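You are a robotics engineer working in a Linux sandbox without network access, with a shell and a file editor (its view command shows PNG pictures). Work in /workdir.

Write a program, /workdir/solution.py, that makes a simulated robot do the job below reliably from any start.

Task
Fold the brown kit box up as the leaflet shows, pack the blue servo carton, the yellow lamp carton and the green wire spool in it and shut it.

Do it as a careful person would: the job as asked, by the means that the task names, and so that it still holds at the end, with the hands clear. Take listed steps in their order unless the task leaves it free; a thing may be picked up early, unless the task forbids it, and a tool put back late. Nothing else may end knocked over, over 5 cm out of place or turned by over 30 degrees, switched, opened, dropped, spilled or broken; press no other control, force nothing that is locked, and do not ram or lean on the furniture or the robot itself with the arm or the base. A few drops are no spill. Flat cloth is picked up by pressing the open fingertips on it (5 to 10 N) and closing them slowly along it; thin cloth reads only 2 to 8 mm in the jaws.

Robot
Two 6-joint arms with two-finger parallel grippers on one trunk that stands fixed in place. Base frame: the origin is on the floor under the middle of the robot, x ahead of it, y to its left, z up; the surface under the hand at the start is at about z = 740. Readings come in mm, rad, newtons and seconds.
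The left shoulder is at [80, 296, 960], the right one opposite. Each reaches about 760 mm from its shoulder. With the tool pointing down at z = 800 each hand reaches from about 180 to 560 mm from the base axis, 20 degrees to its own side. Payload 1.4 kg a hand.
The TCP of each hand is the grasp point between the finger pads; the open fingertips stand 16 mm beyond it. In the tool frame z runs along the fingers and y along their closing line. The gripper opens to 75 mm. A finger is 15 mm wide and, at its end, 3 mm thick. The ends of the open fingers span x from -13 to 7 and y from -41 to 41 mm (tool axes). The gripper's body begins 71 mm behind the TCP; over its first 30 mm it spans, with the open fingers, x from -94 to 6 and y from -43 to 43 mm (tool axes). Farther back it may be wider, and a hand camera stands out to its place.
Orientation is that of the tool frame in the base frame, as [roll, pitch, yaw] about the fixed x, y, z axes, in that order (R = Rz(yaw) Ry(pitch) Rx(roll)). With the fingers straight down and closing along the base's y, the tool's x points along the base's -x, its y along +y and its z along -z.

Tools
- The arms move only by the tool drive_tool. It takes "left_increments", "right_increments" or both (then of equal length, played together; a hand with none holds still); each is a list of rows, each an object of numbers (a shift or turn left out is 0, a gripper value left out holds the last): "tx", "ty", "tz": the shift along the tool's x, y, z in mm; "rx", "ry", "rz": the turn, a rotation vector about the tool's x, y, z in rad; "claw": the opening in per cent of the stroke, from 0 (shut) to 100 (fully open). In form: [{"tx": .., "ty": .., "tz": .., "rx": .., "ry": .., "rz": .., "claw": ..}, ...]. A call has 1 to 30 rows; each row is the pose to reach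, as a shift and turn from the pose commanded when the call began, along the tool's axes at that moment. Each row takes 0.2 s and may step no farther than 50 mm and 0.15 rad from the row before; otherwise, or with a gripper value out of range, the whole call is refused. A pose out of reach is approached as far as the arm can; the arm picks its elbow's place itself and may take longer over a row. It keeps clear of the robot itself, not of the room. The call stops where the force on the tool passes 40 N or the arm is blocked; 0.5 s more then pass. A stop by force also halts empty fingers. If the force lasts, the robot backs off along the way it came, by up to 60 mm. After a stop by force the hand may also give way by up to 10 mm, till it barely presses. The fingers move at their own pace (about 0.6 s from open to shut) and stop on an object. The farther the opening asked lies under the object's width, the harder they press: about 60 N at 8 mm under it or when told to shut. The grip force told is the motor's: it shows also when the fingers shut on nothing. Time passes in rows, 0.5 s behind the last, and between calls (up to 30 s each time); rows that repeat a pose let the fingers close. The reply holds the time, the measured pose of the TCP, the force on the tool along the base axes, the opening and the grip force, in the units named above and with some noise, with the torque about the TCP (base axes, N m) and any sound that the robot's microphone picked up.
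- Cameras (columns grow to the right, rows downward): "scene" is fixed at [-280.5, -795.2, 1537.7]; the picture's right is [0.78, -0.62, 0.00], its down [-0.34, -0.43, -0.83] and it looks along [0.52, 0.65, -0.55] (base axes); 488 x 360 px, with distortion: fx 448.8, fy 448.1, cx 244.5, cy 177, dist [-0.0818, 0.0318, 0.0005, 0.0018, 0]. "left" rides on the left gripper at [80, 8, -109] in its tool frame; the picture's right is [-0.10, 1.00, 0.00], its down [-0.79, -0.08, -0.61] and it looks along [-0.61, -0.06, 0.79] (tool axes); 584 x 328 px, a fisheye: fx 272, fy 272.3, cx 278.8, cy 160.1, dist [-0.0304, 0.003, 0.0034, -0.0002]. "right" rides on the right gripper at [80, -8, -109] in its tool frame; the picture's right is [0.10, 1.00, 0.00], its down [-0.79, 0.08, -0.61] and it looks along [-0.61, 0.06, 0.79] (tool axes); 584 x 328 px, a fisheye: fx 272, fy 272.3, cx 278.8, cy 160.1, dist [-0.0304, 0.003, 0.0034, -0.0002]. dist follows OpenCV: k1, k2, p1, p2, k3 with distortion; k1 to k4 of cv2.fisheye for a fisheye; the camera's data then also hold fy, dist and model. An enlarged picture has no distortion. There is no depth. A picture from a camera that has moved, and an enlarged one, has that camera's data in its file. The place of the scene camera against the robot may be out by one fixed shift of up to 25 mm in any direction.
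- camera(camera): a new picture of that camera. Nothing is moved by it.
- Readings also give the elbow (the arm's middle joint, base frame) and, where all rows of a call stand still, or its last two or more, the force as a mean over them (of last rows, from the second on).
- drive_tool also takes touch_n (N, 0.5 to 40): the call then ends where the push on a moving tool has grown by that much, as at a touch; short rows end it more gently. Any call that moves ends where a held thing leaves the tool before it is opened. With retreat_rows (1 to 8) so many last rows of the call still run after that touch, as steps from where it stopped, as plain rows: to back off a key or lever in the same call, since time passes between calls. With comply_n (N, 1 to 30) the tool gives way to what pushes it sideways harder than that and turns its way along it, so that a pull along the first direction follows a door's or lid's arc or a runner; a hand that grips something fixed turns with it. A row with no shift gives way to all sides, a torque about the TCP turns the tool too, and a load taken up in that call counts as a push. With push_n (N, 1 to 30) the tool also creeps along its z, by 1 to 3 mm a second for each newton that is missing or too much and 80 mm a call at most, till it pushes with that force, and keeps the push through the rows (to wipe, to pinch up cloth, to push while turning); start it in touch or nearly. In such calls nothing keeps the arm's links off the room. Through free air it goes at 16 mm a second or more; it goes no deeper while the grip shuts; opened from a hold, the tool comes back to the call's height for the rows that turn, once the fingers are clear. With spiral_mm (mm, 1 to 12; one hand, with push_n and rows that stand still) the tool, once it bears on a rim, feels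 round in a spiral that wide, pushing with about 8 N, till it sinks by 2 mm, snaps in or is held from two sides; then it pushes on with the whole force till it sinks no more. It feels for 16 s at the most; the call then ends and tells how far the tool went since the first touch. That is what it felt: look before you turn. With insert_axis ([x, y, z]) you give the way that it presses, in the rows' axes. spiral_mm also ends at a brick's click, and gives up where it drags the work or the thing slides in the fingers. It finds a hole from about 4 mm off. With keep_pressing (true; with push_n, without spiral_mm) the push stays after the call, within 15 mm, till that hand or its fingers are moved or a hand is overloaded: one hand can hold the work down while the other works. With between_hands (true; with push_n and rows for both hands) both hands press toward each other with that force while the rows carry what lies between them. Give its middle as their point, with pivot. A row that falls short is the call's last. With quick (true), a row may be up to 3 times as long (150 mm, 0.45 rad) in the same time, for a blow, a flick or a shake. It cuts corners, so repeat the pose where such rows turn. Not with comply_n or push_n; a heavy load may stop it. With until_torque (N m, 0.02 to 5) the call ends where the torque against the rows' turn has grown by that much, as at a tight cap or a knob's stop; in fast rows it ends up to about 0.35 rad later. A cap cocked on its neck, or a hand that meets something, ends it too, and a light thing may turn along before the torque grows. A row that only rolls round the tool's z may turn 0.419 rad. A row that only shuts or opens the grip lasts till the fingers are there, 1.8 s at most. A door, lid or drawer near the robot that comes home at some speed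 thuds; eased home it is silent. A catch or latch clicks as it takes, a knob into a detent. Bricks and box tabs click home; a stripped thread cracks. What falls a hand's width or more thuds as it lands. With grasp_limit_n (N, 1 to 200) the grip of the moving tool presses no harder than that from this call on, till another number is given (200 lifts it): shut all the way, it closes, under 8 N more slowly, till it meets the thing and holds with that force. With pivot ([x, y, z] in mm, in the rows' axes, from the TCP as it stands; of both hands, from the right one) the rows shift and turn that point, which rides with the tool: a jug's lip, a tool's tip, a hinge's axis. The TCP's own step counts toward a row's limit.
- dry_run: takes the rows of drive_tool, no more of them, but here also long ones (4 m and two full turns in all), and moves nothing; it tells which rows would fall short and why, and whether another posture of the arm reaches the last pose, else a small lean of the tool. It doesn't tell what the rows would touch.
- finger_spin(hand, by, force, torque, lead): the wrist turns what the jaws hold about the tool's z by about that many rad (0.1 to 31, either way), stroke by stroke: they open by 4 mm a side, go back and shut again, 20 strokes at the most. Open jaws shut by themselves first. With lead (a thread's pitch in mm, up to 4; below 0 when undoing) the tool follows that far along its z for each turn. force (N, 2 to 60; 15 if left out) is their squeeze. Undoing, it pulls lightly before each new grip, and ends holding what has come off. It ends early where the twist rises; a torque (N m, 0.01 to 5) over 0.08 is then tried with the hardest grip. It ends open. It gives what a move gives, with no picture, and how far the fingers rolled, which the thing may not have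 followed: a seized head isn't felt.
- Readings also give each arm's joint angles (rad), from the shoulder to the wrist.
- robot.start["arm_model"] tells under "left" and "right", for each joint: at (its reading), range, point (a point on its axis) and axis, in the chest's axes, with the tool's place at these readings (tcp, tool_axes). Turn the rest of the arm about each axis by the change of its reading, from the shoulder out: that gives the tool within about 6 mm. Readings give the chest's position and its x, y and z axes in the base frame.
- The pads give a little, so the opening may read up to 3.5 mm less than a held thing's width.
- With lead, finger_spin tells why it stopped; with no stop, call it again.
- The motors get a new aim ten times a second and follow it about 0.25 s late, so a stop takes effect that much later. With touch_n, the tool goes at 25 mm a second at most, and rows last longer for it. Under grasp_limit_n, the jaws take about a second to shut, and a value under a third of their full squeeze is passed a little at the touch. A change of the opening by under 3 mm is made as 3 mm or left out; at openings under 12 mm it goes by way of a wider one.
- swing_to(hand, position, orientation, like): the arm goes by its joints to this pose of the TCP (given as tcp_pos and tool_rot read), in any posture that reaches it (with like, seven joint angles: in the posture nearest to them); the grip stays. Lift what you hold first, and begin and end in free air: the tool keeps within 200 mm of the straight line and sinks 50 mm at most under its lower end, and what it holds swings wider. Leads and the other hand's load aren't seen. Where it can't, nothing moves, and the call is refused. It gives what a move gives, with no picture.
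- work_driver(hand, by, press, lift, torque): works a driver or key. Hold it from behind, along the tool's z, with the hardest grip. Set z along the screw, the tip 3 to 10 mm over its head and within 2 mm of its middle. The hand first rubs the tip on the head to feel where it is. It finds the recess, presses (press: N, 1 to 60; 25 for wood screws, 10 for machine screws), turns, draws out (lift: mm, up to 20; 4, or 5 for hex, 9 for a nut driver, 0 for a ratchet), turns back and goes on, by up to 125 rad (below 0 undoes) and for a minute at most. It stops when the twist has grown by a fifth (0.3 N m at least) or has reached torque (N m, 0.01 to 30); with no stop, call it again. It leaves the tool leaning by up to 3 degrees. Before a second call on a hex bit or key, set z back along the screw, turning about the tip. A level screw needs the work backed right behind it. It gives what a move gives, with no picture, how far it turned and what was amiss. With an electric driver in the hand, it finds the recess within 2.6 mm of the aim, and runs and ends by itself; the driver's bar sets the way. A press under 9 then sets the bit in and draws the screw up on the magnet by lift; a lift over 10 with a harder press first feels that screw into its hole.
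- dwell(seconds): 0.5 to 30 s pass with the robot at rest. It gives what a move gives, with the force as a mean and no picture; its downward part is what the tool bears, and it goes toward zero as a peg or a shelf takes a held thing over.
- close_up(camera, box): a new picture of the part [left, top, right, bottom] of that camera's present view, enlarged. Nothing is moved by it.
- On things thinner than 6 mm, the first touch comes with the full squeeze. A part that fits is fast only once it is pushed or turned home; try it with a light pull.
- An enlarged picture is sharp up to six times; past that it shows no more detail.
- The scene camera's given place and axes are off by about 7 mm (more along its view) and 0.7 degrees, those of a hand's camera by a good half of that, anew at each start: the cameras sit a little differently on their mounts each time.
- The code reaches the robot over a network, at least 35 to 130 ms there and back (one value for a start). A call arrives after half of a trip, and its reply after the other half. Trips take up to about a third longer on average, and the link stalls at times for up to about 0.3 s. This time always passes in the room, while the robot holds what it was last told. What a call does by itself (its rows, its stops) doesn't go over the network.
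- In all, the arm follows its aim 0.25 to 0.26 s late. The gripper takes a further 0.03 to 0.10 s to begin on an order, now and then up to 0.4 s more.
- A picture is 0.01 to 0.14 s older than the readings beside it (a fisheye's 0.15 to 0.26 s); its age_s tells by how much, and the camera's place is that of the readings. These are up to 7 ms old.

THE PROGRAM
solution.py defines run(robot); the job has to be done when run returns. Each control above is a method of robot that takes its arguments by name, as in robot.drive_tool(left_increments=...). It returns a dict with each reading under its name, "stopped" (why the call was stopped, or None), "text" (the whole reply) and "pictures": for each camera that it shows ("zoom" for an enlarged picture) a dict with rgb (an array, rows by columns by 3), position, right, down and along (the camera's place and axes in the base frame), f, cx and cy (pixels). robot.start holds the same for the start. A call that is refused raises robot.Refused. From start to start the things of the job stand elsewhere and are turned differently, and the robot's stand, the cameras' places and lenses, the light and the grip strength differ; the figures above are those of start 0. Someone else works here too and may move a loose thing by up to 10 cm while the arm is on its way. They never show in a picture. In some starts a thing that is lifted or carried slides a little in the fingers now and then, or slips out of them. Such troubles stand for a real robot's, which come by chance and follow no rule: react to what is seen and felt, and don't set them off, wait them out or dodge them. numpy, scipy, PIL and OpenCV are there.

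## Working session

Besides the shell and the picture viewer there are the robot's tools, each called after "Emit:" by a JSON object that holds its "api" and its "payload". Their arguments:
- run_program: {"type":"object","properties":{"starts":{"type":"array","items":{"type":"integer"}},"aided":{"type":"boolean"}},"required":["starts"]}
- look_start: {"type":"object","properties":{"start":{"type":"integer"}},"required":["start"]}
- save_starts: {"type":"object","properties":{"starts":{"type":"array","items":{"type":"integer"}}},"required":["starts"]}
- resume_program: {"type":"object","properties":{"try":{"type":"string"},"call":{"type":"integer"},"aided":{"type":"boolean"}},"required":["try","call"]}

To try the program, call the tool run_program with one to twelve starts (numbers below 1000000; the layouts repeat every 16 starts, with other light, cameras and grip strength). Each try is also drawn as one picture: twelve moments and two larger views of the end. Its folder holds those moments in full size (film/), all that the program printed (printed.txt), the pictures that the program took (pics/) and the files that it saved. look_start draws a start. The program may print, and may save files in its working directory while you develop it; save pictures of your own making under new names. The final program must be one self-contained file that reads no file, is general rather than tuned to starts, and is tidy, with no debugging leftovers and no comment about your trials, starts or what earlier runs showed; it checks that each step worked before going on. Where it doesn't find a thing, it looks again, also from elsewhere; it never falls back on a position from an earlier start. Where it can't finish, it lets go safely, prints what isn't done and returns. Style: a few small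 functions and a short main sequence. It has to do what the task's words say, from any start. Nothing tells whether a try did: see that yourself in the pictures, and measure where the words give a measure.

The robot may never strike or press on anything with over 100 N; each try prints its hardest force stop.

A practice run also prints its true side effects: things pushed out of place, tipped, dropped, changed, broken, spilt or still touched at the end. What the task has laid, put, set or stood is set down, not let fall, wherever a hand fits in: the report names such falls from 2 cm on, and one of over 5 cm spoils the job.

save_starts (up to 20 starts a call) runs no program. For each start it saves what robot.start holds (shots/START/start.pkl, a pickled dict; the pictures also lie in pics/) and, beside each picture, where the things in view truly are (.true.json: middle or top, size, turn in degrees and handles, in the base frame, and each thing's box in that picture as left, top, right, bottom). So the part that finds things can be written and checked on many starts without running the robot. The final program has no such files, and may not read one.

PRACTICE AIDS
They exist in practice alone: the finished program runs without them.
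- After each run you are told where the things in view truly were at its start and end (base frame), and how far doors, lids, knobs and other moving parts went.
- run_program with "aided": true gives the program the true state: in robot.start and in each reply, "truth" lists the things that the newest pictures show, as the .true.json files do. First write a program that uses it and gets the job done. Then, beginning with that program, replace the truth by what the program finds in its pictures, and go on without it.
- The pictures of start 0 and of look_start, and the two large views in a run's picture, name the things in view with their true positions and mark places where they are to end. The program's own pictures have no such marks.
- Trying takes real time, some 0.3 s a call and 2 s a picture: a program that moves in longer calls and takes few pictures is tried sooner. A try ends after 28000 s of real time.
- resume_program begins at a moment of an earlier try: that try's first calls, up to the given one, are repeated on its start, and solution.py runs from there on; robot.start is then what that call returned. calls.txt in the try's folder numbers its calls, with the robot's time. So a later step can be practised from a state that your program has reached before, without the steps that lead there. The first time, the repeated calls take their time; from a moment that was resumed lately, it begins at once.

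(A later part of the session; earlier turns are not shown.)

```bash
cd /workdir/dev; cat p6_fold.py
```

```text
# ---------------------------------------------------------------- sharing out the work and placing the box for it

DOWN = rot(Y, 180)
TIP = np.array([-1.0, 0.0, TIP_Z])
HOLD = -17.0 * Z
SIDES, RAISED = ("right side", "left side"), 21
STATIONS = {"right side": (410, -60, 155), "left side": (380, -60, 150), "left back ear": (400, -60, 148), "right front ear": (400, -60, 148),
            "right back ear": (400, -40, 210), "left front ear": (400, -40, 210), "inner wall": (400, -40, 180), "back wall": (400, -10, 180),
            "right lid wing": (425, 30, 52), "left lid wing": (425, -30, 128), "lid flap": (420, -30, 108), "lid": (410, -20, 175)}


class Plan(NamedTuple):
    """Which hand does a piece of work, by which of its paths, and by which path the other hand holds the box."""
    merit: float = -np.inf
    hand: Hand = None
    path: int = 0
    hold: int = 0


def leanings(tilts):
    """Turns of the tool in which the fingers lean from straight down in all directions."""
    tilt, heading, roll = grid(tilts, np.arange(0, 360, 30), np.arange(0, 360, 30))
    keep = (tilt > 0) | (heading == 0)
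    return (rot(rot(Z, heading) @ X, tilt) @ rot(Z, roll) @ DOWN)[keep]


def holding(rig, low=(-60, -55), high=(60, 55)):
    """The work of a hand that holds the base down somewhere in this part of it."""
    spots = np.c_[rig.random.uniform(low, high, (2000, 2)), np.full(2000, CARD)]
    holds = frame(spots, rig.random.choice(leanings((0, 10, 20, 29)), len(spots))) @ frame(-TIP)

    def stages_for(box):
        return [Stage(box, box.pose @ frame(70 * Z) @ holds), Stage(box, box.pose @ frame(2 * Z) @ holds, 0, HOLD)]

    return Work(stages_for, ["base", "table"], 2 + 2 * holds[:, 2, 2] + rig.random.uniform(0, 0.2, len(spots)))


def pair_up(hand, stages, paths, ease, cost, hold, best):
    """The best plan so far, or a better one in which a hand takes one of these paths while the other holds the box."""
    holds = hold.stages_for(stages[0].box)
    holds[1] = holds[1]._replace(box=stages[-2].box)
    helps, steady = hand.other.shortlist(holds, hold.touched, hold.cost)
    theirs = np.concatenate([hand.other.chain.balls(stage.pose[helps], stage.width) for stage in holds[1::3]], 1)
    for n, own in list(zip(paths, ease))[::1 + len(paths) // 40]:
        if not len(helps) or own - cost[n] < best.merit + 0.05:
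            break
        balls = np.array([hand.chain.balls(stage.pose[n], stage.width) for stage in stages])
        joint = np.minimum(np.minimum(steady, own), (gap(balls[:, None], theirs).min(0) - 20) / 25)
        merit = np.where(joint > 0, joint - hold.cost[helps] - cost[n], -np.inf)
        best = Plan(merit.max(), hand, n, helps[merit.argmax()]) if merit.max() > best.merit else best
    return best


def share_out(rig, stages, work, hold=None, least=-np.inf):
    """The best plan for a piece of work, with more than the least merit; it is 1 where all is easy. With none, it names no hand."""
    best = Plan(least)
    for hand in rig.hands:
        paths, ease = hand.shortlist(stages, work.touched, work.cost, best.merit)
        if len(paths):
            best = pair_up(hand, stages, paths, ease, work.cost, hold, best) if hold else Plan(ease[0] - work.cost[paths[0]], hand, paths[0])
    return best


def place_of(box):
    return np.r_[box.pose[:2, 3], yaw_of(box.pose) % 360]


def room_at(rig, places):
    """How far the box would be from other things and from tipping off the table at these places (x, y, yaw), and how far it would hang over."""
    box, poses = rig.box.at(np.eye(4)), level(*np.moveaxis(places, -1, 0), TABLE_Z)
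    frames = np.array([*box.frames.values()])[EDGE_PANEL[::4]]
    rim = (frames[:, :3, :3] @ EDGE_POINT[::4, :, None])[..., 0] + frames[:, :3, 3]
    points = apply(poses, rim)
    free = distances([block for name, block in rig.things.items() if name != "table" and not packed(rig, name)], points).min((-1, -2))
    return np.minimum(free, rig.inland(apply(poses, (-40 * Y, 60 * Y))).min(-1) - 25), (-rig.inland(points[..., rim[:, 2] < 8, :])).max(-1).clip(0)


def way_to(rig, place):
    """Places by which the box can slide to a place without meeting anything; None if there are none."""
    start = place_of(rig.box)
    least = min(12, room_at(rig, start)[0] - 1)
    for detour in np.linspace(0, 1, 60):
        middle = start + (place - start) * rig.random.uniform(0, 1, 3) + detour * rig.random.normal(0, (60, 60, 10))
        stops = np.array([start, middle, place] if detour else [start, place])
        if room_at(rig, np.linspace(stops[:-1], stops[1:], 12))[0].min() > least:
            return stops[1:]
    return None


def better_way(rig, work, hold, station, merit):
    """The way to a place near the station where a piece of work has more than this merit; None if there is none."""
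    offsets = rig.random.normal(0, (45, 70, 20), (600, 3)) * np.linspace(0, 2, 600)[:, None]
    free, overhang = room_at(rig, station + offsets)
    cost = norm(offsets / (250, 350, 130), axis=1) + overhang / 800 + (50 - free).clip(0) / 120
    stages, best = work.stages_for(rig.box), None
    for judged, n in enumerate([n for n in np.argsort(cost) if free[n] > 14][:200]):
        pose = level(*(station + offsets[n]), TABLE_Z)
        moved = [stage._replace(box=stage.box.at(pose), pose=pose @ inv(rig.box.pose) @ stage.pose) for stage in stages]
        plan = share_out(rig, moved, work, hold, max(merit, -1.5))
        way = way_to(rig, station + offsets[n]) if plan.hand else None
        if way is not None:
            best, merit = way, plan.merit + 0.1
        if best is not None and merit > 0.5 - judged / 80:
            break
    return best


def arrange(rig, work, hold, station):
    """Plan a piece of work. Where the box stands badly for it, it is slid to a better place first, and items in the way are put aside."""
    loose = sorted((name for name in ITEMS if not packed(rig, name)), key=lambda name: norm(rig.things[name].pose[:2, 3] - station[:2]))
    slid = 0
    while True:
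        plan = share_out(rig, work.stages_for(rig.box), work, hold)
        poor = plan.merit < (-0.3 if not slid else -9)
        way = better_way(rig, work, hold, np.array(station), plan.merit + 0.3) if poor and slid < 3 else None
        print('  plan', where(rig.box.pose), round(plan.merit, 2), plan.hand and plan.hand.side, 'way', way if way is None else way.round().tolist())
        if way is not None:
            slid += 1
            for place in way:
                slide(rig, place)
        elif plan.hand:
            return plan
        elif loose:
            put_aside(rig, loose.pop(0), station)
        else:
            raise Trouble("the work is out of reach")


def take_place(rig, work, plan):
    """The hand goes to its first stage and looks; gives its path as the box then stands."""
    first = work.path(rig.box, plan.path)[0]
    plan.hand.travel(first.pose, first.width)
    confirm(plan.hand)
    return work.path(rig.box, plan.path)


def take_over(rig, work, plan):
    """One hand works alone; gives that hand and its path."""
    plan.hand.other.park()
    return plan.hand, take_place(rig, work, plan)


def take_places(rig, work, hold, station):
    """One hand holds the box down and the other goes to its first stage; gives that hand, its path and the rest of the holder's."""
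    plan = arrange(rig, work, hold, station)
    hand, helper = plan.hand, plan.hand.other
    if gap(hand.balls(), helper.balls(np.array([stage.pose for stage in hold.path(rig.box, plan.hold)[:2]]))).min() < 40:
        hand.park()
    above, on, *rest = take_place(rig, hold, Plan(0, helper, plan.hold))
    helper.drive(helper.plan(above.pose) + helper.plan(frame(12 * Z) @ on.pose) + helper.plan(frame(-2 * Z) @ on.pose, step=8)
                 + helper.plan(helper.goal, force=HOLD, point=TIP))
    print('  hold', helper.side, apply(inv(rig.box.pose) @ helper.pose(), (6, 0, TIP_Z)), (inv(rig.box.pose) @ helper.pose())[:3, 2].round(2).tolist())
    first, *stages = take_place(rig, work, plan)
    hand.move(first.pose)
    print('  work', hand.side, (inv(rig.box.pose) @ stages[0].pose)[:3, [0, 2, 3]].T.round(2).tolist())
    return hand, stages, rest


def leave(hand, *poses):
    """Take the working hand away by these poses, then the holding one."""
    helper = hand.other
    hand.drive([row for pose in poses for row in hand.plan(pose)], others=helper.plan(helper.goal, force=HOLD, point=TIP))
    helper.move(helper.goal, frame(70 * Z) @ helper.goal)


# ---------------------------------------------------------------- moves of one hand

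def set_of(peak):
    """The angle that a crease springs back to."""
    return 0.6 * np.maximum(peak - 13, 0)


def low_corner(turns):
    """The tool's x of the fingertips' lower corner."""
    return -1 - 7 * np.sign(turns[..., 2, 0].round(3))


def pry(rig, name):
    """One finger holds the card down, the other takes a flap's edge, and the hand tilts."""
    print('PRY', name)
    tabs = name == "inner wall"
    edge = apply(inv(Box(rig.box.pose).frame(name)) @ rig.box.frame(name), (BOUNDS[name][1][0] - 3 * tabs, 0, -CARD / 2))
    back, press, flat = min(70.5 - edge[0], 32), -19 * Z, edge[2] < 1.5
    wide, narrow = 75, edge[0] + back
    along, lean, side, tilt = grid(np.linspace(-1, 1, 7) * (20 if tabs else 58), np.arange(-36, 37, 6), (1, -1), (42, 35, 28, 21))
    turns = rot(X, lean) @ rot(Z, 90 * side) @ DOWN

    def tips(width):
        return np.c_[low_corner(turns), side * (width / 2 + 1.5), 0 * side + TIP_Z]

    def poses(box, width, slope, height=0):
        inner = frame((-back, 0, CARD / 2 + height) + np.multiply.outer(along, Y), rot(-Y, slope) @ turns)
        return Box(box.pose).frame(name) @ inner @ frame(-tips(width))

    def stages_for(box):
        return [Stage(box, poses(box, wide, -2, max(edge[2], 0) + 45), wide), Stage(box, poses(box, wide, -2), wide, press),
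                Stage(box.folded({name: 60}), poses(box, narrow, tilt), wide)]

    lying = ["table", name, *(panel for panel in PANELS if rig.box.frame(panel)[2, 2] > 0.7)]
    work = Work(stages_for, lying, abs(lean) / 70 + abs(along) / 400 + (42 - tilt) / 50)
    plan = arrange(rig, work, None, STATIONS[name if name in SIDES else "inner wall"])
    hand, (above, on, _) = take_over(rig, work, plan)
    box, n, grip = rig.box, plan.path, 12 if flat else 8
    tip = tips(narrow)[n]
    between = tip * (1, 0.5 if flat else 0.8, 1)
    print('  along', along[n], 'lean', lean[n], 'side', side[n], 'tilt', tilt[n])
    rows = hand.plan(above.pose) + hand.plan(frame(8 * Z) @ on.pose) + hand.plan(on.pose, step=8)
    rows += hand.plan(on.pose, force=press, point=between) + hand.plan(poses(box, narrow, -2)[n], narrow, press, between)
    if hand.drive(rows + hand.plan(hand.goal, 0, press, between)[-1:] * 2, grip):
        trace(hand, 'squeezed')
        hand.move(poses(box, narrow - 4, tilt)[n], force=press, point=tip, step=35, grip=grip)
        trace(hand, 'tilted')
    rows = hand.plan(hand.goal @ frame((tips(narrow - 4) - tips(wide))[n]), wide, press / 4, tip)
    hand.drive(rows + hand.plan(poses(box, wide, tilt / 2, 25)[n]) + hand.plan(poses(box, wide, -2, 75)[n], step=30))
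    crease = "wall top" if tabs else name
    review(hand, {crease: box.angles[crease] + 9})


def finger_points(opening):
    """Points on the fingers' outer edges, in the tool frame."""
    z = np.arange(TIP_Z, -45, -3)
    x, y = np.interp(z, *FINGER_SLOPE) + 1.8 * (z > 15), 0.95 + np.interp(z, *FINGER_THICKNESS)
    return np.vstack([np.c_[a + 0 * z, s * (b + opening / 2), z] for a, b in ((FINGER_EDGE_X, y), (x, y / 2 + 1.5)) for s in (1, -1)])


def turn_up(rig, name):
    """Pinch a side that has been pried up and turn it past upright."""
    print('TURN', name)
    (low, high), random, rest, count, peak = BOUNDS[name], rig.random, rig.box.angles[name], 4000, 115
    tips = random.uniform((8, low[1] + 10, 0), (high[0] - 10, high[1] - 10, 0), (count, 3))
    lean, hold = random.uniform((-60, rest), (60, min(rest + 48, 90)), (count, 2)).T
    grips = frame(tips, rot(Z, lean) @ rot(Y, -90) @ rot(Z, random.choice((90, 270), count))) @ frame(-TIP)
    short = np.radians(hold - rest)
    around = frame(np.c_[high[0] * (np.cos(short) - 1), 0 * short, np.minimum(10 - high[0] * np.sin(short), 0)]) @ grips
    keep = apply(rig.box.frame(name, hold) @ around, finger_points(44))[..., 2].min(1) > TABLE_Z + 0.5
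    hold, grips, around = hold[keep], grips[keep], around[keep]

    def stages_for(box):
        first, end, off = box.frame(name, hold), box.folded({name: set_of(peak)}), frame(65 * X)
        return [Stage(box, first @ off @ around, 44), Stage(box, first @ around, 44),
                *(Stage(box.folded({name: angle.mean()}), box.frame(name, angle) @ grips, CARD) for angle in np.linspace(hold, peak, 4)),
                *(Stage(end, end.frame(name) @ back @ grips, width) for back, width in ((np.eye(4), CARD), (off, 30)))]

    cost = abs(lean) / 150 + tips[:, 0] / 200 + (tips[:, 0] - 29).clip(0) / 10
    work = Work(stages_for, [name, "table"], cost[keep] + (hold - rest) / 100)
    hand, (above, beside, *held, away) = take_over(rig, work, arrange(rig, work, None, STATIONS[name]))
    hand.move(above.pose, beside.pose)
    hand.drive(linger(hand.plan(beside.pose, 20), 1) + linger(hand.plan(held[0].pose, 0, step=12), 3))
    trace(hand, f'pinched {name} {apply(inv(truth(rig).frame(name)) @ held[0].pose, TIP)} {(inv(rig.box.pose) @ held[0].pose)[:3, 2].round(2).tolist()}')
    if not hand.move(*(stage.pose for stage in held), force=-3 * Z):
        raise Trouble("the side slipped")
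    hand.drive(linger(hand.plan(hand.goal, 30), 2) + hand.plan(away.pose))
    review(hand, {name: set_of(peak)})


def dragging(rig, shift):
    """The work of pressing the open fingertips on the base and dragging the box by a shift (x, y, yaw)."""
    x, y, yaw, tilt = rig.random.uniform((-45, -40, 0, -28), (45, 40, 360, 28), (1500, 4)).T
    turns = rot(Z, yaw) @ rot(Y, tilt) @ DOWN
    presses = frame(np.c_[x, y, 0 * x + CARD], turns) @ frame(-np.c_[low_corner(turns), 0 * x, 0 * x + TIP_Z])
    pull = np.r_[5 * shift[:2] / max(norm(shift[:2]), 0.6 * abs(shift[2]), 1), -12]

    def stages_for(box):
        states = [box.at(level(*(place_of(box) + share * shift), TABLE_Z)) for share in np.linspace(0, 1, 5)]
        steps = [(box, 70, 0 * Z), (box, 1, -12 * Z), *((state, 1, pull) for state in states[1:]), (states[-1], 70, 0 * Z)]
        return [Stage(state, state.pose @ frame(height * Z) @ presses, 70, force) for state, height, force in steps]

    return Work(stages_for, ["base", "table"], abs(tilt) / 60 + np.hypot(x, y - 20) / 200)


def slide(rig, place):
    """Drag the box to a place, in as many goes as that needs."""
    for _ in range(6):
        way = place - place_of(rig.box)
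        if norm(way / (1, 1, 0.5)) < 14:
            return
        for share in (1, 0.5, 0.25):
            work = dragging(rig, share * way)
            plan = share_out(rig, work.stages_for(rig.box), work)
            if plan.merit > 0.2:
                break
        if not plan.hand:
            raise Trouble("the box cannot be slid")
        print('SLIDE', (share * way).round(), plan.hand.side, round(plan.merit, 2))
        hand, (above, on, *along, away) = take_over(rig, work, plan)
        hand.move(above.pose, frame(10 * Z) @ on.pose)
        rows = hand.plan(frame(-2 * Z) @ on.pose, step=8) + hand.plan(hand.goal, force=on.force)
        hand.drive(rows + [row for stage in along for row in hand.plan(frame(-2 * Z) @ stage.pose, force=stage.force, step=12)])
        trace(hand, f'dragged {where(away.box.pose)} {(inv(rig.box.pose) @ on.pose)[:3, 1:].T.round(2).tolist()}')
        hand.move(hand.goal, away.pose)
        rig.box = away.box
        review(hand, {})


# ---------------------------------------------------------------- moves of two hands

FRONT = ("front wall", "wall top", "inner wall")
LOCKED = dict.fromkeys((*FRONT, *SIDES, "right front ear", "left front ear"), 89.5)


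def from_above(stages):
    """The stages, led by two in which the hand comes down to the first."""
    box, poses, width, _ = stages[0]
    return [Stage(box, frame(height * Z) @ poses, width) for height in (55, 10)] + stages


def bend(hand, stages, most, hold=HOLD, share=0.7, slack=np.inf):
    """Follow the stages against the card's spring, adding force up to the most where the hand falls short.

    The other hand presses down and holds against the push."""
    helper, extra = hand.other, np.zeros(3)
    anchor = apply(helper.pose(), TIP)
    for _, pose, width, force in stages:
        for _ in range(2):
            rows = hand.plan(frame((apply(helper.pose(), TIP) - anchor) * (1, 1, 0)) @ pose, width, force + extra, TIP, step=15)
            against = helper.plan(helper.goal, force=hold - (force + extra) * (share, share, 0), point=TIP)
            if not hand.drive(rows, others=against) and "held thing" not in (hand.rig.reply["stopped"] or ""):
                raise Trouble("a hand was stopped")
            lag = apply(hand.goal, TIP) - apply(hand.pose(), TIP)
            trace(hand, f'{force @ rig_axes(hand)} {extra @ rig_axes(hand)} lag{lag @ rig_axes(hand)} {(apply(helper.pose(), TIP) - anchor) @ rig_axes(hand)}')
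            extra = extra + 0.5 * hand.shortfall(TIP)
            extra *= min(1, most / (norm(extra) + 1e-9))
            if norm(lag) < 6 or norm(extra) > 0.99 * most:
                break
        if hand.opening() > width + 4.5:
            hand.drive(linger(hand.plan(hand.goal, width, force + extra, TIP), 3))
        if norm(lag) > slack or hand.opening() > width + 4.5:
            raise Trouble("the card does not give way")


def touching(box, name, spots, turns):
    """Poses with these turns in which the shut fingers, their tip led toward spots (x, y, 0) of a panel, first touch its outer face.

    Also gives by how much their shaft, 10 mm or more above the tip, meets the panel before the tip does."""
    panel, (low, high) = box.frame(name), BOUNDS[name]
    fingers = (finger_points(0) - TIP) @ np.swapaxes(turns, -1, -2)
    local = spots[:, None] + fingers @ panel[:3, :3]
    depth = np.where(((local[..., :2] > low[:2] - 4) & (local[..., :2] < high[:2] + 4)).all(-1), local[..., 2], -50)
    back = depth.max(-1).clip(0)
    poses = frame(apply(panel, spots - np.multiply.outer(back + CARD / 2, Z)), turns) @ frame(-TIP)
    return poses, np.where(fingers[..., 2] > 10, depth, -50).max(-1) - np.where(fingers[..., 2] < 5, depth, -50).max(-1)


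def push(rig, name, peak, touch, spring, cost):
    """Push a panel round to a peak angle with the shut fingers, hold it there and let it come back.

    The touch gives the fingers' poses for a state of the box, the spring the card's force for an angle and a strain."""
    rest = rig.box.angles[name]

    def stages_for(box):
        angles = (rest - 20, *np.linspace(rest + 20, peak - 12, int((peak - rest) / 25)), peak)
        return from_above([Stage(box.folded({name: max(angle, rest)}), touch(box.folded({name: angle})), 0,
                                 box.frame(name, angle)[:3, 2] * spring(angle, max(angle - max(rest, set_of(angle)), 0))) for angle in angles])

    hand, stages, _ = take_places(rig, Work(stages_for, [name, PANELS[name][0]], cost - cost.min()), holding(rig), STATIONS[name])
    bend(hand, stages, 3)
    rig.reply = rig.robot.dwell(seconds=5 if peak > 120 else 0.5)
    trace(hand, 'held')
    back = [pose for box, pose, *_ in stages[1:] if box.angles[name] > 50][::-1]
    leave(hand, *back, frame(60 * Z) @ back[-1])
    review(hand, {name: 88, **{side: 80 for side in SIDES if side == PANELS[name][0]}})


def push_side(rig, name, peak):
    print('PUSH', name, peak)
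    turns, inward = leanings((0, 10, 20, 30)), Box(np.eye(4)).frame(name, 90)[:3, 2]
    push(rig, name, peak, lambda box: touching(box, name, np.tile(38 * X, (len(turns), 1)), box.pose[:3, :3] @ turns)[0],
         lambda angle, strain: 0.11 * strain + 0.7 * max(angle - 136, 0), 2 * norm(turns[:, :, 2] - unit(inward - 2.5 * Z), axis=1))


def push_ear(rig, name):
    """The hand turns along with the ear, so that the fingers touch it with their tip alone."""
    print('PUSH', name)
    turns, (far, height, follow) = rig.random.choice(leanings((0, 10, 20, 30)), 9000), rig.random.uniform((40, -6, 0), (46, 8, 0.9), (9000, 3)).T
    spots = np.c_[far, height * np.sign(rig.box.frame(name)[2, 1]), 0 * far]

    def touch(box):
        return touching(box, name, spots, rot(-box.frame(name)[:3, 1], follow * (box.angles[name] - 80)) @ box.pose[:3, :3] @ turns)

    cost, side = (height + 6) / 100 + follow / 5, [rig.box.blocks()[PANELS[name][0]]]
    for angle in np.linspace(rig.box.angles[name], 160, 6):
        poses, overhang = touch(rig.box.folded({name: angle}))
        cost += (overhang + 1).clip(0) / 14 + (4 - distances(side, apply(poses, finger_points(0))).min((1, 2))).clip(0) / 5
    turns, spots, follow, cost = (each[np.argsort(cost)[:2000]] for each in (turns, spots, follow, cost))
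    push(rig, name, 162, lambda box: touch(box)[0], lambda angle, strain: 0.03 * strain, cost)


def twist(rig, name, peak):
    """Pinch a wing or the flap, turn it round its crease to a peak angle, and hold it there."""
    print('TWIST', name, peak)
    (low, high), random = BOUNDS[name], rig.random
    tips, lean = random.uniform((12, low[1], 0), (high[0], high[1], 0), (9000, 3)), random.uniform(-125, 125, 9000)
    grips = frame(tips, rot(Z, lean) @ rot(Y, -90) @ rot(Z, random.choice((90, 270), 9000))) @ frame(-TIP)
    outline = OUTLINES[name][:, :2].astype(np.float32)
    inside = np.array([[cv2.pointPolygonTest(outline, p[:2], True) for p in apply(grip, (TIP, TIP - 14 * Z, TIP - 42 * Z))] for grip in grips])
    grips = grips[(inside[:, 0] > 10) & (inside[:, 1] > 5) & (inside[:, 2] < 0) & (grips[:, :3, 2] @ rig.box.frame(name)[2, :3] < 0.3)]
    fingers = apply(inv(rig.box.frame("lid")) @ rig.box.frame(name, peak) @ grips, finger_points(CARD))
    cramped = (CARD / 2 + 3 - np.where(fingers[..., 0] < BOUNDS["lid"][1][0], fingers[..., 2], 50).min(1)).clip(0)
    last, planned = max(set_of(peak), rig.box.angles[name]), min(peak, 138)

    def stages_for(box):
        rest = box.angles[name]
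        steps = [(rest, 50, 45), (rest, 0, 45), *((a, 0, 0) for a in np.linspace(rest, planned, 5)), (last, 0, 25), (last, 55, 25)]
        return [Stage(box.folded({name: angle}), box.frame(name, angle) @ grips @ frame(-back * Z), width) for angle, back, width in steps]

    hold = holding(rig, (-50, -55), (50, 10))
    hand, (around, pinched, *_, opened, away), _ = take_places(rig, Work(stages_for, [name, *BACK], cramped / 4), hold, STATIONS[name])
    grip = inv(pinched.box.frame(name)) @ pinched.pose
    hand.drive(hand.plan(around.pose) + hand.plan(pinched.pose, 15) + hand.plan(pinched.pose, 0)[-1:] * 3)
    trace(hand, f'pinched {apply(grip, TIP)} {grip[:3, 2]} {apply(inv(truth(rig).frame(name)) @ hand.pose(), TIP)}')
    hand.move(*(rig.box.frame(name, angle) @ grip for angle in np.linspace(rig.box.angles[name], peak, 8)))
    rig.reply = rig.robot.dwell(seconds=6 if peak > 130 else 0.5)
    trace(hand, 'held')
    hand.move(*(rig.box.frame(name, angle) @ grip for angle in np.linspace(peak, last, 4)))
    hand.drive(linger(hand.plan(opened.pose, opened.width), 2))
    leave(hand, away.pose)
    review(hand, {**({"lid flap": 5} if "wing" in name else {}), "lid": rig.box.angles["lid"], name: last})


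def squeeze(rig, name):
    """Straddle a wing's crease and squeeze the wing flat on the lid, so that it stays turned in past square."""
    print('SQUEEZE', name)
    along, lean, side = grid(np.linspace(-28, 28, 5), np.arange(-72, 73, 6), (90, 270))
    turns = rot(Z, lean) @ rot(Y, 90) @ rot(Z, side)
    depth = (finger_points(0) - TIP) @ turns[:, 0].T
    deepest = np.einsum("nij,nj->ni", turns, finger_points(0)[depth.argmax(0)] * (1, 0, 1))

    def stages_for(box):
        rest, stages = box.angles[name], []
        for angle, back, loose in ((rest, 60, 14), (rest, 2, 14), *((a, 0, 0) for a in np.linspace(rest + 6, 172, 5))):
            half = np.radians(90 - angle / 2)
            spots = np.c_[0 * along + 28 * np.cos(half) - back, along, 0 * along]
            poses = box.frame(name, 90 + angle / 2) @ frame(spots - deepest, turns)
            stages.append(Stage(box.folded({name: angle}), poses, 56 * np.sin(half) + loose))
        return stages

    work = Work(stages_for, [name, "lid"], abs(lean) / 120 + abs(along) / 150 + (finger_points(0)[depth.argmax(0), 2] < 10))
    hand, stages = take_over(rig, work, arrange(rig, work, None, STATIONS[name]))
    print('  work', hand.side, (inv(rig.box.frame(name)) @ stages[1].pose)[:3, [0, 2, 3]].T.round(2).tolist())
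    for _, pose, width, _ in stages:
        hand.drive(linger(hand.plan(pose, width, step=15), 1))
        trace(hand, '')
    hand.drive(linger(hand.plan(hand.goal, 0), 25), 30)
    trace(hand, 'held')
    hand.drive([row for stage in stages[-2::-1] for row in hand.plan(stage.pose, stage.width + 6)])
    review(hand, {"lid": rig.box.angles["lid"], name: 96})


# Creases of the front wall, the wall top and the inner wall; where the leading fingertip is, from the front wall's crease
# toward the lid and upward; the fingers' tilt and opening; the push toward the lid and upward.
RAISE = (((0, 26, 2), (-112, 7), 42, 0, (0, 0)), ((0, 26, 2), (-84, 8), 42, 0, (0, 0)),
         ((8, 40, 6), (-68, 26), 44, 0, (1.5, 0.7)), ((18, 45, 8), (-58, 48), 48, 20, (2, 1)),
         ((35, 47, 8), (-39, 64), 52, 58, (2, 1)), ((57, 48, 8), (-9, 72), 56, 67, (1.5, 0)),
         ((68, 52, 9), (5, 72), 56, 54, (2, -1)), ((77, 54, 9), (13, 70), 54, 45, (3, -2)),
         ((84, 54, 9), (17, 66), 52, 36, (4.5, -2.5)), ((90, 54, 9), (18, 62), 50, 28, (5.5, -4)))
WRAP = (((90, 75, 8), (15, 53), 45, 23, (3, -10)), ((90, 88, 8), (15, 50), 40, 22, (2, -15)),
        ((90, 90, 22), (22, 45), 22, 26, (0, -13)), ((90, 90, 38), (26, 36), 10, 28, (-1, -11)),
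        ((90, 90, 52), (26, 27), 3, 27, (0, -10)), ((90, 90, 65), (22, 20), 0, 23, (0, -9)),
        ((90, 90, 78), (16, 14), 0, 17, (0, -6)), ((90, 90, 90), (3, 12), 0, 0, (0, -3)))


def roll_front(rig):
    """Push the front wall up, roll its top over the ears and squeeze the inner wall down till its tabs click."""
    print('ROLL')
    along, lean, side = grid((-15, 0, 15), np.arange(-32, 33, 4), (1, -1))

    def stages_for(box):
        stages = []
        for angles, (y, z), tilt, width, force in RAISE + WRAP:
            turns = rot(X, tilt) @ rot(Y, lean) @ rot(Z, 90 + 90 * side) @ DOWN
            tips = np.c_[low_corner(turns), -side * (width / 2 + 3 * (sum(angles) < 170)), 0 * side + TIP_Z]
            poses = box.pose @ frame((0, y - 81.5, z) + np.multiply.outer(along, X), turns) @ frame(-tips)
            stages.append(Stage(box.folded(dict(zip(FRONT, angles))), poses, width, box.pose[:3, :3] @ (0, *force)))
        return from_above(stages)

    work = Work(stages_for, ["table", *FRONT, "right front ear", "left front ear"], abs(lean) / 80 + abs(along) / 100)
    hand, stages, _ = take_places(rig, work, holding(rig), STATIONS["inner wall"])
    bend(hand, stages[:-1], 6)
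    end, clicks = stages[-1].pose, rig.clicks
    for lower in range(4):
        hand.drive(linger(hand.plan(frame(-lower * Z) @ end, 0), 8))
        trace(hand, f'squeezed')
        if hand.opening() < 11:
            break
        hand.drive(linger(hand.plan(frame(-(lower + 1) * Z) @ end, hand.opening() + 12), 3))
    for grip, down in ((13, 18), (10, 16), (8, 12), (6, 10)):
        if rig.clicks == clicks:
            hand.drive(linger(hand.plan(end, 0, -down * Z, TIP), 6), grip)
            trace(hand, f'eased {grip}')
    hand.drive(linger(hand.plan(end, 30), 2))
    leave(hand, frame(90 * Z) @ end)
    loose, rig.box = rig.box, rig.box.folded(LOCKED)
    review(hand, {"front wall": 88})
    if rig.box.angles["front wall"] > 75:
        rig.box = rig.box.folded(LOCKED)
    else:
        rig.box = loose.at(rig.box.pose)
        review(hand, dict(zip(FRONT, (50, 50, 50))))


def seat_front(rig):
    """Press on the wall top, so that the tabs go all the way home."""
    print('SEAT')
    turns = leanings((0, 10))
    spots = np.c_[rig.random.uniform(-30, 30, len(turns)), np.tile((-77.5, 51), (len(turns), 1))]

    def stages_for(box):
        return from_above([Stage(box, box.pose @ frame(spots, turns) @ frame(-TIP), 0, -20 * Z)])

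    work = Work(stages_for, FRONT, 3 * (1 + turns[:, 2, 2]) + abs(turns[:, 1, 1]))
    hand, (above, near, on) = take_over(rig, work, arrange(rig, work, None, STATIONS["inner wall"]))
    hand.move(above.pose, near.pose)
    hand.drive(hand.plan(on.pose, step=8) + linger(hand.plan(frame(-2 * Z) @ on.pose, force=on.force, point=TIP), 5))
    trace(hand, 'seated')
    hand.move(on.pose, above.pose)
    review(hand, {"front wall": 89})
```

```bash
cd /workdir/dev; cat p1_geom.py p2_cam.py p3_box.py
```

```text
from copy import copy
from functools import cached_property
from typing import Callable, NamedTuple

import cv2
import numpy as np
from numpy.linalg import inv, norm
from scipy.ndimage import map_coordinates, minimum_filter1d
from scipy.spatial.transform import Rotation

TABLE_Z = 740.0
X, Y, Z = np.eye(3)
CROSS = np.swapaxes(np.cross(np.eye(3)[:, None], np.eye(3)), 1, 2)


# ---------------------------------------------------------------- rigid frames

def frame(position=(0, 0, 0), rotation=np.eye(3)):
    """One pose, or an array of poses."""
    T = np.zeros(np.broadcast_shapes(np.shape(position)[:-1], np.shape(rotation)[:-2]) + (4, 4))
    T[..., :3, :3], T[..., :3, 3], T[..., 3, 3] = rotation, position, 1
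    return T


def rot(axis, degrees):
    angle = np.radians(degrees)[..., None, None]
    K = (CROSS @ unit(axis)[..., None, :, None])[..., 0]
    return np.eye(3) + np.sin(angle) * K + (1 - np.cos(angle)) * K @ K


def unit(v):
    return np.asarray(v, float) / (norm(v, axis=-1, keepdims=True) + 1e-12)


def dot(a, b):
    return (a * b).sum(-1)


def exp6(v):
    return frame(v[:3], Rotation.from_rotvec(v[3:6]).as_matrix())


def log6(T):
    return np.r_[T[:3, 3], Rotation.from_matrix(T[:3, :3]).as_rotvec()]


def apply(T, points):
    """One point or an array of them, carried by one pose or by each of many."""
    shift = T[..., :3, 3] if T.ndim == 2 or np.ndim(points) == 1 else T[..., None, :3, 3]
    return np.asarray(points, float) @ np.swapaxes(T[..., :3, :3], -1, -2) + shift


def grid(*values):
    """All combinations, as one array for each list of values."""
    return [a.ravel() for a in np.meshgrid(*values, indexing="ij")]


def level(x, y, yaw, z=0.0):
    """Poses that are shifted and turned about the vertical."""
    return frame(np.stack(np.broadcast_arrays(x, y, z), -1), rot(Z, yaw))


def yaw_of(T):
    return np.degrees(np.arctan2(T[..., 1, 0], T[..., 0, 0]))


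class Block(NamedTuple):
    """A cuboid: its frame, and two opposite corners in it."""
    pose: np.ndarray
    low: tuple
    high: tuple


def distances(blocks, points):
    """From points (..., 3) to each of the blocks."""
    poses, low, high = map(np.array, zip(*blocks))
    T = inv(poses)
    local = (points @ T[:, :3, :3].reshape(-1, 3).T).reshape(*points.shape[:-1], len(T), 3) + T[:, :3, 3]
    outside = local - np.clip(local, low, high)
    return np.sqrt(np.einsum("...k,...k", outside, outside))


# ---------------------------------------------------------------- kinematics

class Chain:
    """Forward and inverse kinematics of one arm, from the robot's own arm model."""

    JOINTS = [0, 1, 3, 4, 5, 6]
    FINGER_BALLS, UPPER_BALLS = 10, 3
    MASSES = (0.0, 1.5, 1.0, 0.5, 0.4, 0.7)

    def __init__(self, start, side):
        model = start["arm_model"][side]
        chest = frame(start["chest position"], np.transpose(start["chest axes"]))
        self.at = np.array(model["at"])[self.JOINTS]
        self.low, self.high = np.array(model["range"])[self.JOINTS].T
        self.points = apply(chest, model["point"])[self.JOINTS]
        self.axes = unit(model["axis"])[self.JOINTS] @ chest[:3, :3].T
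        self.tool = chest @ frame(model["tcp"], Rotation.from_matrix(np.transpose(model["tool_axes"])).as_matrix())
        self.sign, self.offsets, self.stand = np.sign(self.axes[0, 2]), np.zeros(6), np.eye(4)
        tool, p, _ = self.joints(np.array([0, 0, 0, 0, np.pi / 2, 0]))
        self.base = p[0, :2]
        self.shoulder = np.array([p[1, 0] - p[0, 0], p[1, 2]])
        self.upper, self.lower, self.link = norm(p[2] - p[1]), norm(p[3] - p[2]), p[4, 2] - p[3, 2]
        self.bend = np.arctan2(p[3, 0] - p[2, 0], p[3, 2] - p[2, 2])
        self.wrist = apply(inv(tool), p[3] + self.link * Z)

    def correct(self, offsets, shift, lean):
        """Give the joints offsets and the stand a lean, such that the tool lies by this shift from where it read at the start."""
        self.offsets, self.stand = offsets, np.eye(4)
        self.stand = frame(self.tool[:3, 3] + shift, rot(Y, lean)) @ frame(-self.pose(self.at)[:3, 3])

    def joints(self, q):
        """Tool pose, and a point on each joint's axis with the axis' direction, for joint angles (..., 6)."""
        turns = rot(self.axes, np.degrees(q + self.offsets - self.at))
        T = frame(self.points - (turns @ self.points[..., None])[..., 0], turns)
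        for k in range(6):
            T[..., k, :, :] = (T[..., k - 1, :, :] if k else self.stand) @ T[..., k, :, :]
        points, axes = ((T[..., :3, :3] @ v[..., None])[..., 0] for v in (self.points, self.axes))
        return T[..., 5, :, :] @ self.tool, points + T[..., :3, 3], axes

    def pose(self, q):
        return self.joints(q)[0]

    def sweep(self, start, end):
        """Tool poses from one set of joint angles to another, a row apart."""
        rate = [self.jacobian(start + k * (end - start)) @ (end - start) for k in (0, 0.5, 1)]
        count = int(max(max(norm(v[:3]) / 40, norm(v[3:]) / 0.118) for v in rate)) + 1
        return self.pose(np.linspace(start, end, count + 1)[1:])

    def jacobian(self, q):
        T, points, axes = self.joints(q)
        return np.c_[np.cross(axes, T[:3, 3] - points), axes].T

    def gravity(self, q):
        """Rough torque of the links' weight on each joint, in N m."""
        T, points, axes = self.joints(q)
        ends = np.vstack([points[1:], apply(T, (-44, 0, -60))])
        moments = np.cross((points + ends)[None] / 2 - points[:, None], -Z) * np.array(self.MASSES)[:, None]
        return 0.0098 * np.triu(np.einsum("jmk,jk->jm", moments, axes)).sum(1)

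    def solve(self, T):
        """Joint angles for tool poses (..., 4, 4) and the room left to the nearest limit, in rad."""
        T = inv(self.stand) @ T
        w = apply(T, self.wrist)
        heading = np.arctan2(w[..., 1] - self.base[1], w[..., 0] - self.base[0])
        c, s = np.cos(heading), np.sin(heading)
        x, z = (np.stack([c * T[..., 0, k] + s * T[..., 1, k], c * T[..., 1, k] - s * T[..., 0, k], T[..., 2, k]], -1)
                for k in (0, 2))
        pitch = np.arctan2(z[..., 0], z[..., 2]) % (2 * np.pi)
        x0 = np.stack([np.cos(pitch), 0 * pitch, -np.sin(pitch)], -1)
        roll = np.arctan2((x * np.cross(z, x0)).sum(-1), (x * x0).sum(-1))
        r = norm(w[..., :2] - self.base, axis=-1) - self.shoulder[0] - self.link * np.sin(pitch)
        h = w[..., 2] - self.shoulder[1] - self.link * np.cos(pitch)
        cosine = (r * r + h * h - self.upper ** 2 - self.lower ** 2) / (2 * self.upper * self.lower)
        knee = np.arccos(np.clip(cosine, -1, 1))
        lift = np.arctan2(r, h) - np.arctan2(self.lower * np.sin(knee), self.upper + self.lower * np.cos(knee))
        elbow = knee - self.bend
        q = np.stack([self.sign * heading, lift, elbow, pitch - lift - elbow,
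                      np.pi / 2 - self.sign * np.arcsin(np.clip(z[..., 1], -1, 1)), self.sign * roll], -1) - self.offsets
        room = np.minimum(q - self.low, self.high - q).min(-1)
        return q, np.minimum(room, np.where(cosine < 1, (knee - 0.25) / 2, 0.875 - cosine))

    def balls(self, T, opening):
        """Balls (x, y, z, radius) that cover the hand, the wrist and the forearm at tool poses (..., 4, 4)."""
        half = opening / 2
        finger = np.array([(-1, half + 1.5, 11, 6), (-6, half + 3, -3, 11), (-8, half + 6, -25, 15), (-20, half + 4, -13, 9), (-28, half + 7, -33, 13)])
        body = [*[(x, y, -57, 17) for x in (-9, -33, -57, -80) for y in (-half - 14, half + 14)],
                *[(x, y, -78, 20) for x in (-12, -44, -79) for y in (-30, 30)], (-80, 0, -102, 18),
                *[(-44, 0, z, 32) for z in (-105, -140, -175)],
                *[(x, 0, -124, 13) for x in (5, 30, 55)], (90, -8 * self.sign, -122, 36)]
        hand = np.vstack([finger, finger * (1, -1, 1, 1), body])
        q = self.solve(T)[0] + self.offsets
        heading, lift, pitch = self.sign * q[..., :1], q[..., 1:2], q[..., 1:4].sum(-1, keepdims=True)
        out = np.cos(heading) * X + np.sin(heading) * Y
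        link, across = np.sin(pitch) * out + np.cos(pitch) * Z, np.sin(pitch) * Z - np.cos(pitch) * out
        wrist = apply(inv(self.stand), apply(T, self.wrist))
        knuckle = wrist - self.link * link
        shoulder = np.r_[self.base, self.shoulder[1]] + self.shoulder[0] * out
        elbow = shoulder + self.upper * (np.sin(lift) * out + np.cos(lift) * Z)
        arm = [wrist + 70 * across, knuckle + 25 * link + 55 * across, *np.linspace(knuckle, elbow, 6), *np.linspace(elbow, shoulder, 6)[1:4]]
        centres = np.concatenate([apply(T, hand[:, :3]), apply(self.stand, np.stack(arm, -2))], -2)
        radii = np.r_[hand[:, 3], 42, 35, [47] * 9]
        return np.concatenate([centres, np.broadcast_to(radii[:, None], centres.shape[:-1] + (1,))], -1)


def gap(a, b):
    """Least distance between two sets of balls."""
    p, q = a[..., :3], np.swapaxes(b[..., :3], -1, -2)
    squares = (p * p).sum(-1, keepdims=True) + (q * q).sum(-2, keepdims=True) - 2 * p @ q
    return (np.sqrt(abs(squares)) - a[..., :, None, 3] - b[..., None, :, 3]).min((-1, -2))


# ---------------------------------------------------------------- pictures

def camera_pose(picture):
    axes = np.transpose([picture["right"], picture["down"], picture["along"]])
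    return frame(picture["position"], Rotation.from_matrix(axes).as_matrix())


def project(picture, points):
    """Pixels of points given in the camera's frame."""
    x, y, z = np.moveaxis(points, -1, 0)
    model, k = picture.get("model"), picture.get("dist")
    if model == "fisheye":
        r = np.hypot(x, y) + 1e-9
        t = np.arctan2(r, z)
        scale = np.where(t < 1.5, t * np.polyval([*k[::-1], 1], t * t), 50.0) / r
        a, b = x * scale, y * scale
    else:
        a, b = x / np.maximum(z, 1e-3), y / np.maximum(z, 1e-3)
        if model == "radial":
            r2 = np.minimum(a * a + b * b, 1.0)
            g = 1 + r2 * (k[0] + r2 * (k[1] + r2 * k[4]))
            a, b = (a * g + 2 * k[2] * a * b + k[3] * (r2 + 2 * a * a),
                    b * g + k[2] * (r2 + 2 * b * b) + 2 * k[3] * a * b)
    return np.stack([picture["f"] * a + picture["cx"], picture.get("fy", picture["f"]) * b + picture["cy"]], -1)


def sample(image, pixels):
    return map_coordinates(image, [pixels[..., 1], pixels[..., 0]], order=1, mode="nearest")


def inside_picture(picture, pixels, margin=2):
    height, width = picture["rgb"].shape[:2]
    return ((pixels >= margin) & (pixels <= (width - 1 - margin, height - 1 - margin))).all(-1)


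def edge_normals(picture, points, along, outward):
    """Pixels of edge points (camera's frame) and the edges' outward normals in the picture."""
    pixels = project(picture, points)
    tangent = unit(project(picture, points + 0.3 * along) - pixels)
    normal = tangent[:, ::-1] * (-1, 1)
    side = ((project(picture, points + 0.3 * outward) - pixels) * normal).sum(1)
    return pixels, normal * np.where(side < 0, -1, 1)[:, None]


def steepest_fall(image, pixels, normal, reach):
    """Where the image falls most steeply along each normal, and by how much."""
    steps = np.arange(-reach - 1.5, reach + 1.51, 0.5)
    line = pixels[:, None] + steps[:, None] * normal[:, None]
    across = normal[:, None, ::-1] * (-1, 1)
    profile = sum(sample(image, line + k * across) for k in (-1, 0, 1)) / 3
    fall = profile[:, :-4] - profile[:, 4:]
    best = np.argmax(fall[:, 1:-1], 1) + 1
    a, b, c = (fall[np.arange(len(best)), best + k] for k in (-1, 0, 1))
    shift = steps[best + 2] + 0.5 * np.clip(0.5 * (a - c) / np.minimum(a - 2 * b + c, -1e-6), -1, 1)
    return pixels + shift[:, None] * normal, b


def robust_fit(residual, x, spread, scale, rounds=4, noise=None):
    """Gauss-Newton with outliers weighed down; x is counted in units of its spread, with a prior at zero."""
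    for _ in range(rounds):
        r = residual(x * spread)
        J = np.transpose([(residual((x + 0.01 * e) * spread) - r) / 0.01 for e in np.eye(len(x))])
        w = 1 / ((noise or scale) * (1 + (r / scale) ** 2)) ** 2
        H = J.T @ (w[:, None] * J) + np.eye(len(x))
        x = x - np.linalg.solve(H, J.T @ (w * r) + x)
    return x, H


# ---------------------------------------------------------------- the fingers in their own camera

TIP_Z, FINGER_EDGE_X = 16.0, 6.2
FINGER_SLOPE = ((-35, -25, -15, -5, 5, 14), (-45.0, -37.85, -31.35, -24.95, -18.2, -9.8))
FINGER_THICKNESS = ((-45, -32, -20, -9, -2, 5, 14), (20.3, 14.9, 9.8, 6.0, 4.9, 3.65, 2.05))


def finger_outline(opening):
    """Points of both fingers' silhouettes in the tool frame, with the directions along and out of them."""
    half, rows = opening / 2 + 0.95, []
    for z in np.arange(13, -35, -1.5):
        x, next_x = np.interp([z, z - 1], *FINGER_SLOPE)
        rows.append([(x, half, z), (next_x - x, 0, -1), -Y])
    for z in np.arange(13, -45, -1.5):
        y, next_y = np.interp([z, z - 1], *FINGER_THICKNESS)
        rows.append([(FINGER_EDGE_X, half + y, z), (0, next_y - y, -1), Y])
    rows += [[(FINGER_EDGE_X - 0.4, half + y, TIP_Z - 0.4), Y, X + Z] for y in (1.0, 1.2, 1.4, 1.6)]
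    return np.swapaxes(np.vstack([rows, np.array(rows) * (1, -1, 1)]), 0, 1)


def fit_mount(picture, mount, opening):
    """The hand camera's pose in the tool frame, from the fingers' outline; and the share of it that fits."""
    points, along, outward = finger_outline(opening)
    dark = -picture["rgb"].mean(-1)
    zoom = picture["f"] / 272
    spread, x = np.array([4, 4, 4, 0.006, 0.006, 0.006]), np.zeros(6)
    for reach in zoom * np.array([20, 13, 8, 5, 3, 2, 1.5]):
        T = inv(mount @ exp6(x * spread))
        pixels, normal = edge_normals(picture, apply(T, points), along @ T[:3, :3].T, outward @ T[:3, :3].T)
        edges, fall = steepest_fall(dark, pixels, normal, reach)
        seen = (fall > 8) & inside_picture(picture, edges)

        def residual(v):
            return ((project(picture, apply(inv(mount @ exp6(v)), points)) - edges) * normal).sum(1)[seen]

        x, _ = robust_fit(residual, x, spread, max(0.4 * zoom, reach / 5))
    return mount @ exp6(x * spread), np.sum(abs(residual(x * spread)) < 0.6 * zoom) / len(points)


# ---------------------------------------------------------------- the box

CARD = 3.0


def strip(*half):
    """A panel that is symmetric about the blank's long axis, from its right half."""
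    return [*half, *[(-x, y) for x, y in half[::-1]]]


# Name: parent, a point on the crease, the way from the crease into the flat panel, outline. The box frame lies
# under the middle of the base, with x toward the right side and y toward the lid.
PANELS = {
    "base": (None, (0, 0), (1, 0), strip((91.5, -81.5), (91.5, 81.5))),
    "front wall": ("base", (0, -81.5), (0, -1), strip((92.2, -129.5), (92.2, -81.5))),
    "wall top": ("front wall", (0, -129.5), (0, -1), strip((88.6, -136.4), (89, -129.5))),
    "inner wall": ("wall top", (0, -136.4), (0, -1),
                   strip((33, -182.1), (35, -185.2), (65, -185.2), (67, -182.1), (85.9, -182.1), (88.6, -136.4))),
    "back wall": ("base", (0, 81.5), (0, 1), strip((91.4, 81.5), (91.4, 130))),
    "lid": ("back wall", (0, 130), (0, 1), strip((87.4, 130), (87.4, 282.8))),
    "lid flap": ("lid", (0, 282.8), (0, 1), strip((82, 282.8), (70.4, 322.7))),
}
for word, s in (("right", 1), ("left", -1)):
    for name, parent, crease, way, outline in (
            ("side", "base", (91.5, 0), (1, 0), [(91.5, -78.4), (139.5, -78.4), (139.5, 78.4), (91.5, 78.4)]),
            ("front ear", word + " side", (116, -78.4), (0, -1),
             [(95.1, -137.8), (127.6, -137.8), (137.6, -117.7), (137.6, -78.4), (95.1, -78.4)]),
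            ("back ear", word + " side", (116, 78.4), (0, 1),
             [(94.8, 78.4), (137.5, 78.4), (137.5, 114.1), (127.4, 134.2), (94.8, 134.2)]),
            ("lid wing", "lid", (87.4, 220), (1, 0), [(87.4, 136.1), (95.3, 138.5), (103.7, 144.2), (112.4, 154.4), (120.4, 167.4),
                                                      (126.8, 180.8), (126.8, 260.8), (87.4, 276.2)])):
        PANELS[f"{word} {name}"] = (parent, (s * crease[0], crease[1]), (s * way[0], way[1]), [(s * x, y) for x, y in outline[::s]])


def crease_frame(name):
    """A panel's frame in the flat blank: x from its crease into it, y along the crease, z out of its inner face."""
    _, point, way, _ = PANELS[name]
    return frame((*point, CARD / 2), np.c_[(*way, 0), np.cross(Z, (*way, 0)), Z])


CREASES = list(PANELS)[1:]
JOINTS = {name: (inv(crease_frame(parent)) if parent else np.eye(4)) @ crease_frame(name) for name, (parent, *_) in PANELS.items()}
OUTLINES = {name: apply(inv(crease_frame(name)), [(x, y, CARD / 2) for x, y in PANELS[name][3]]) for name in PANELS}
BOUNDS = {name: (points.min(0) - CARD / 2 * Z, points.max(0) + CARD / 2 * Z) for name, points in OUTLINES.items()}


class Box:
    """Where the box stands and how far each crease is folded, in degrees."""

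    def __init__(self, pose, angles=None):
        self.pose, self.angles = pose, {**dict.fromkeys(PANELS, 0.0), **(angles or {})}

    def folded(self, angles):
        return Box(self.pose, {**self.angles, **angles})

    def at(self, pose):
        return Box(pose, self.angles)

    def changed(self, change):
        """The box shifted along its x and y, turned, and with each crease folded further."""
        return Box(self.pose @ level(*change[:3]),
                   {name: self.angles[name] + more for name, more in zip(CREASES, change[3:])})

    @cached_property
    def frames(self):
        frames, turns = {None: self.pose}, frame(rotation=rot(-Y, [self.angles[name] for name in PANELS]))
        for (name, (parent, *_)), turn in zip(PANELS.items(), turns):
            frames[name] = frames[parent] @ JOINTS[name] @ turn
        return {name: frames[name] for name in PANELS}

    def frame(self, name, angle=None):
        """A panel's frame in the base frame; with an angle, as if its own crease were folded that far."""
        return self.frames[name] if angle is None else self.frames[name] @ frame(rotation=rot(-Y, angle - self.angles[name]))

    def blocks(self):
        return {name: Block(pose, *BOUNDS[name]) for name, pose in self.frames.items()}
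```

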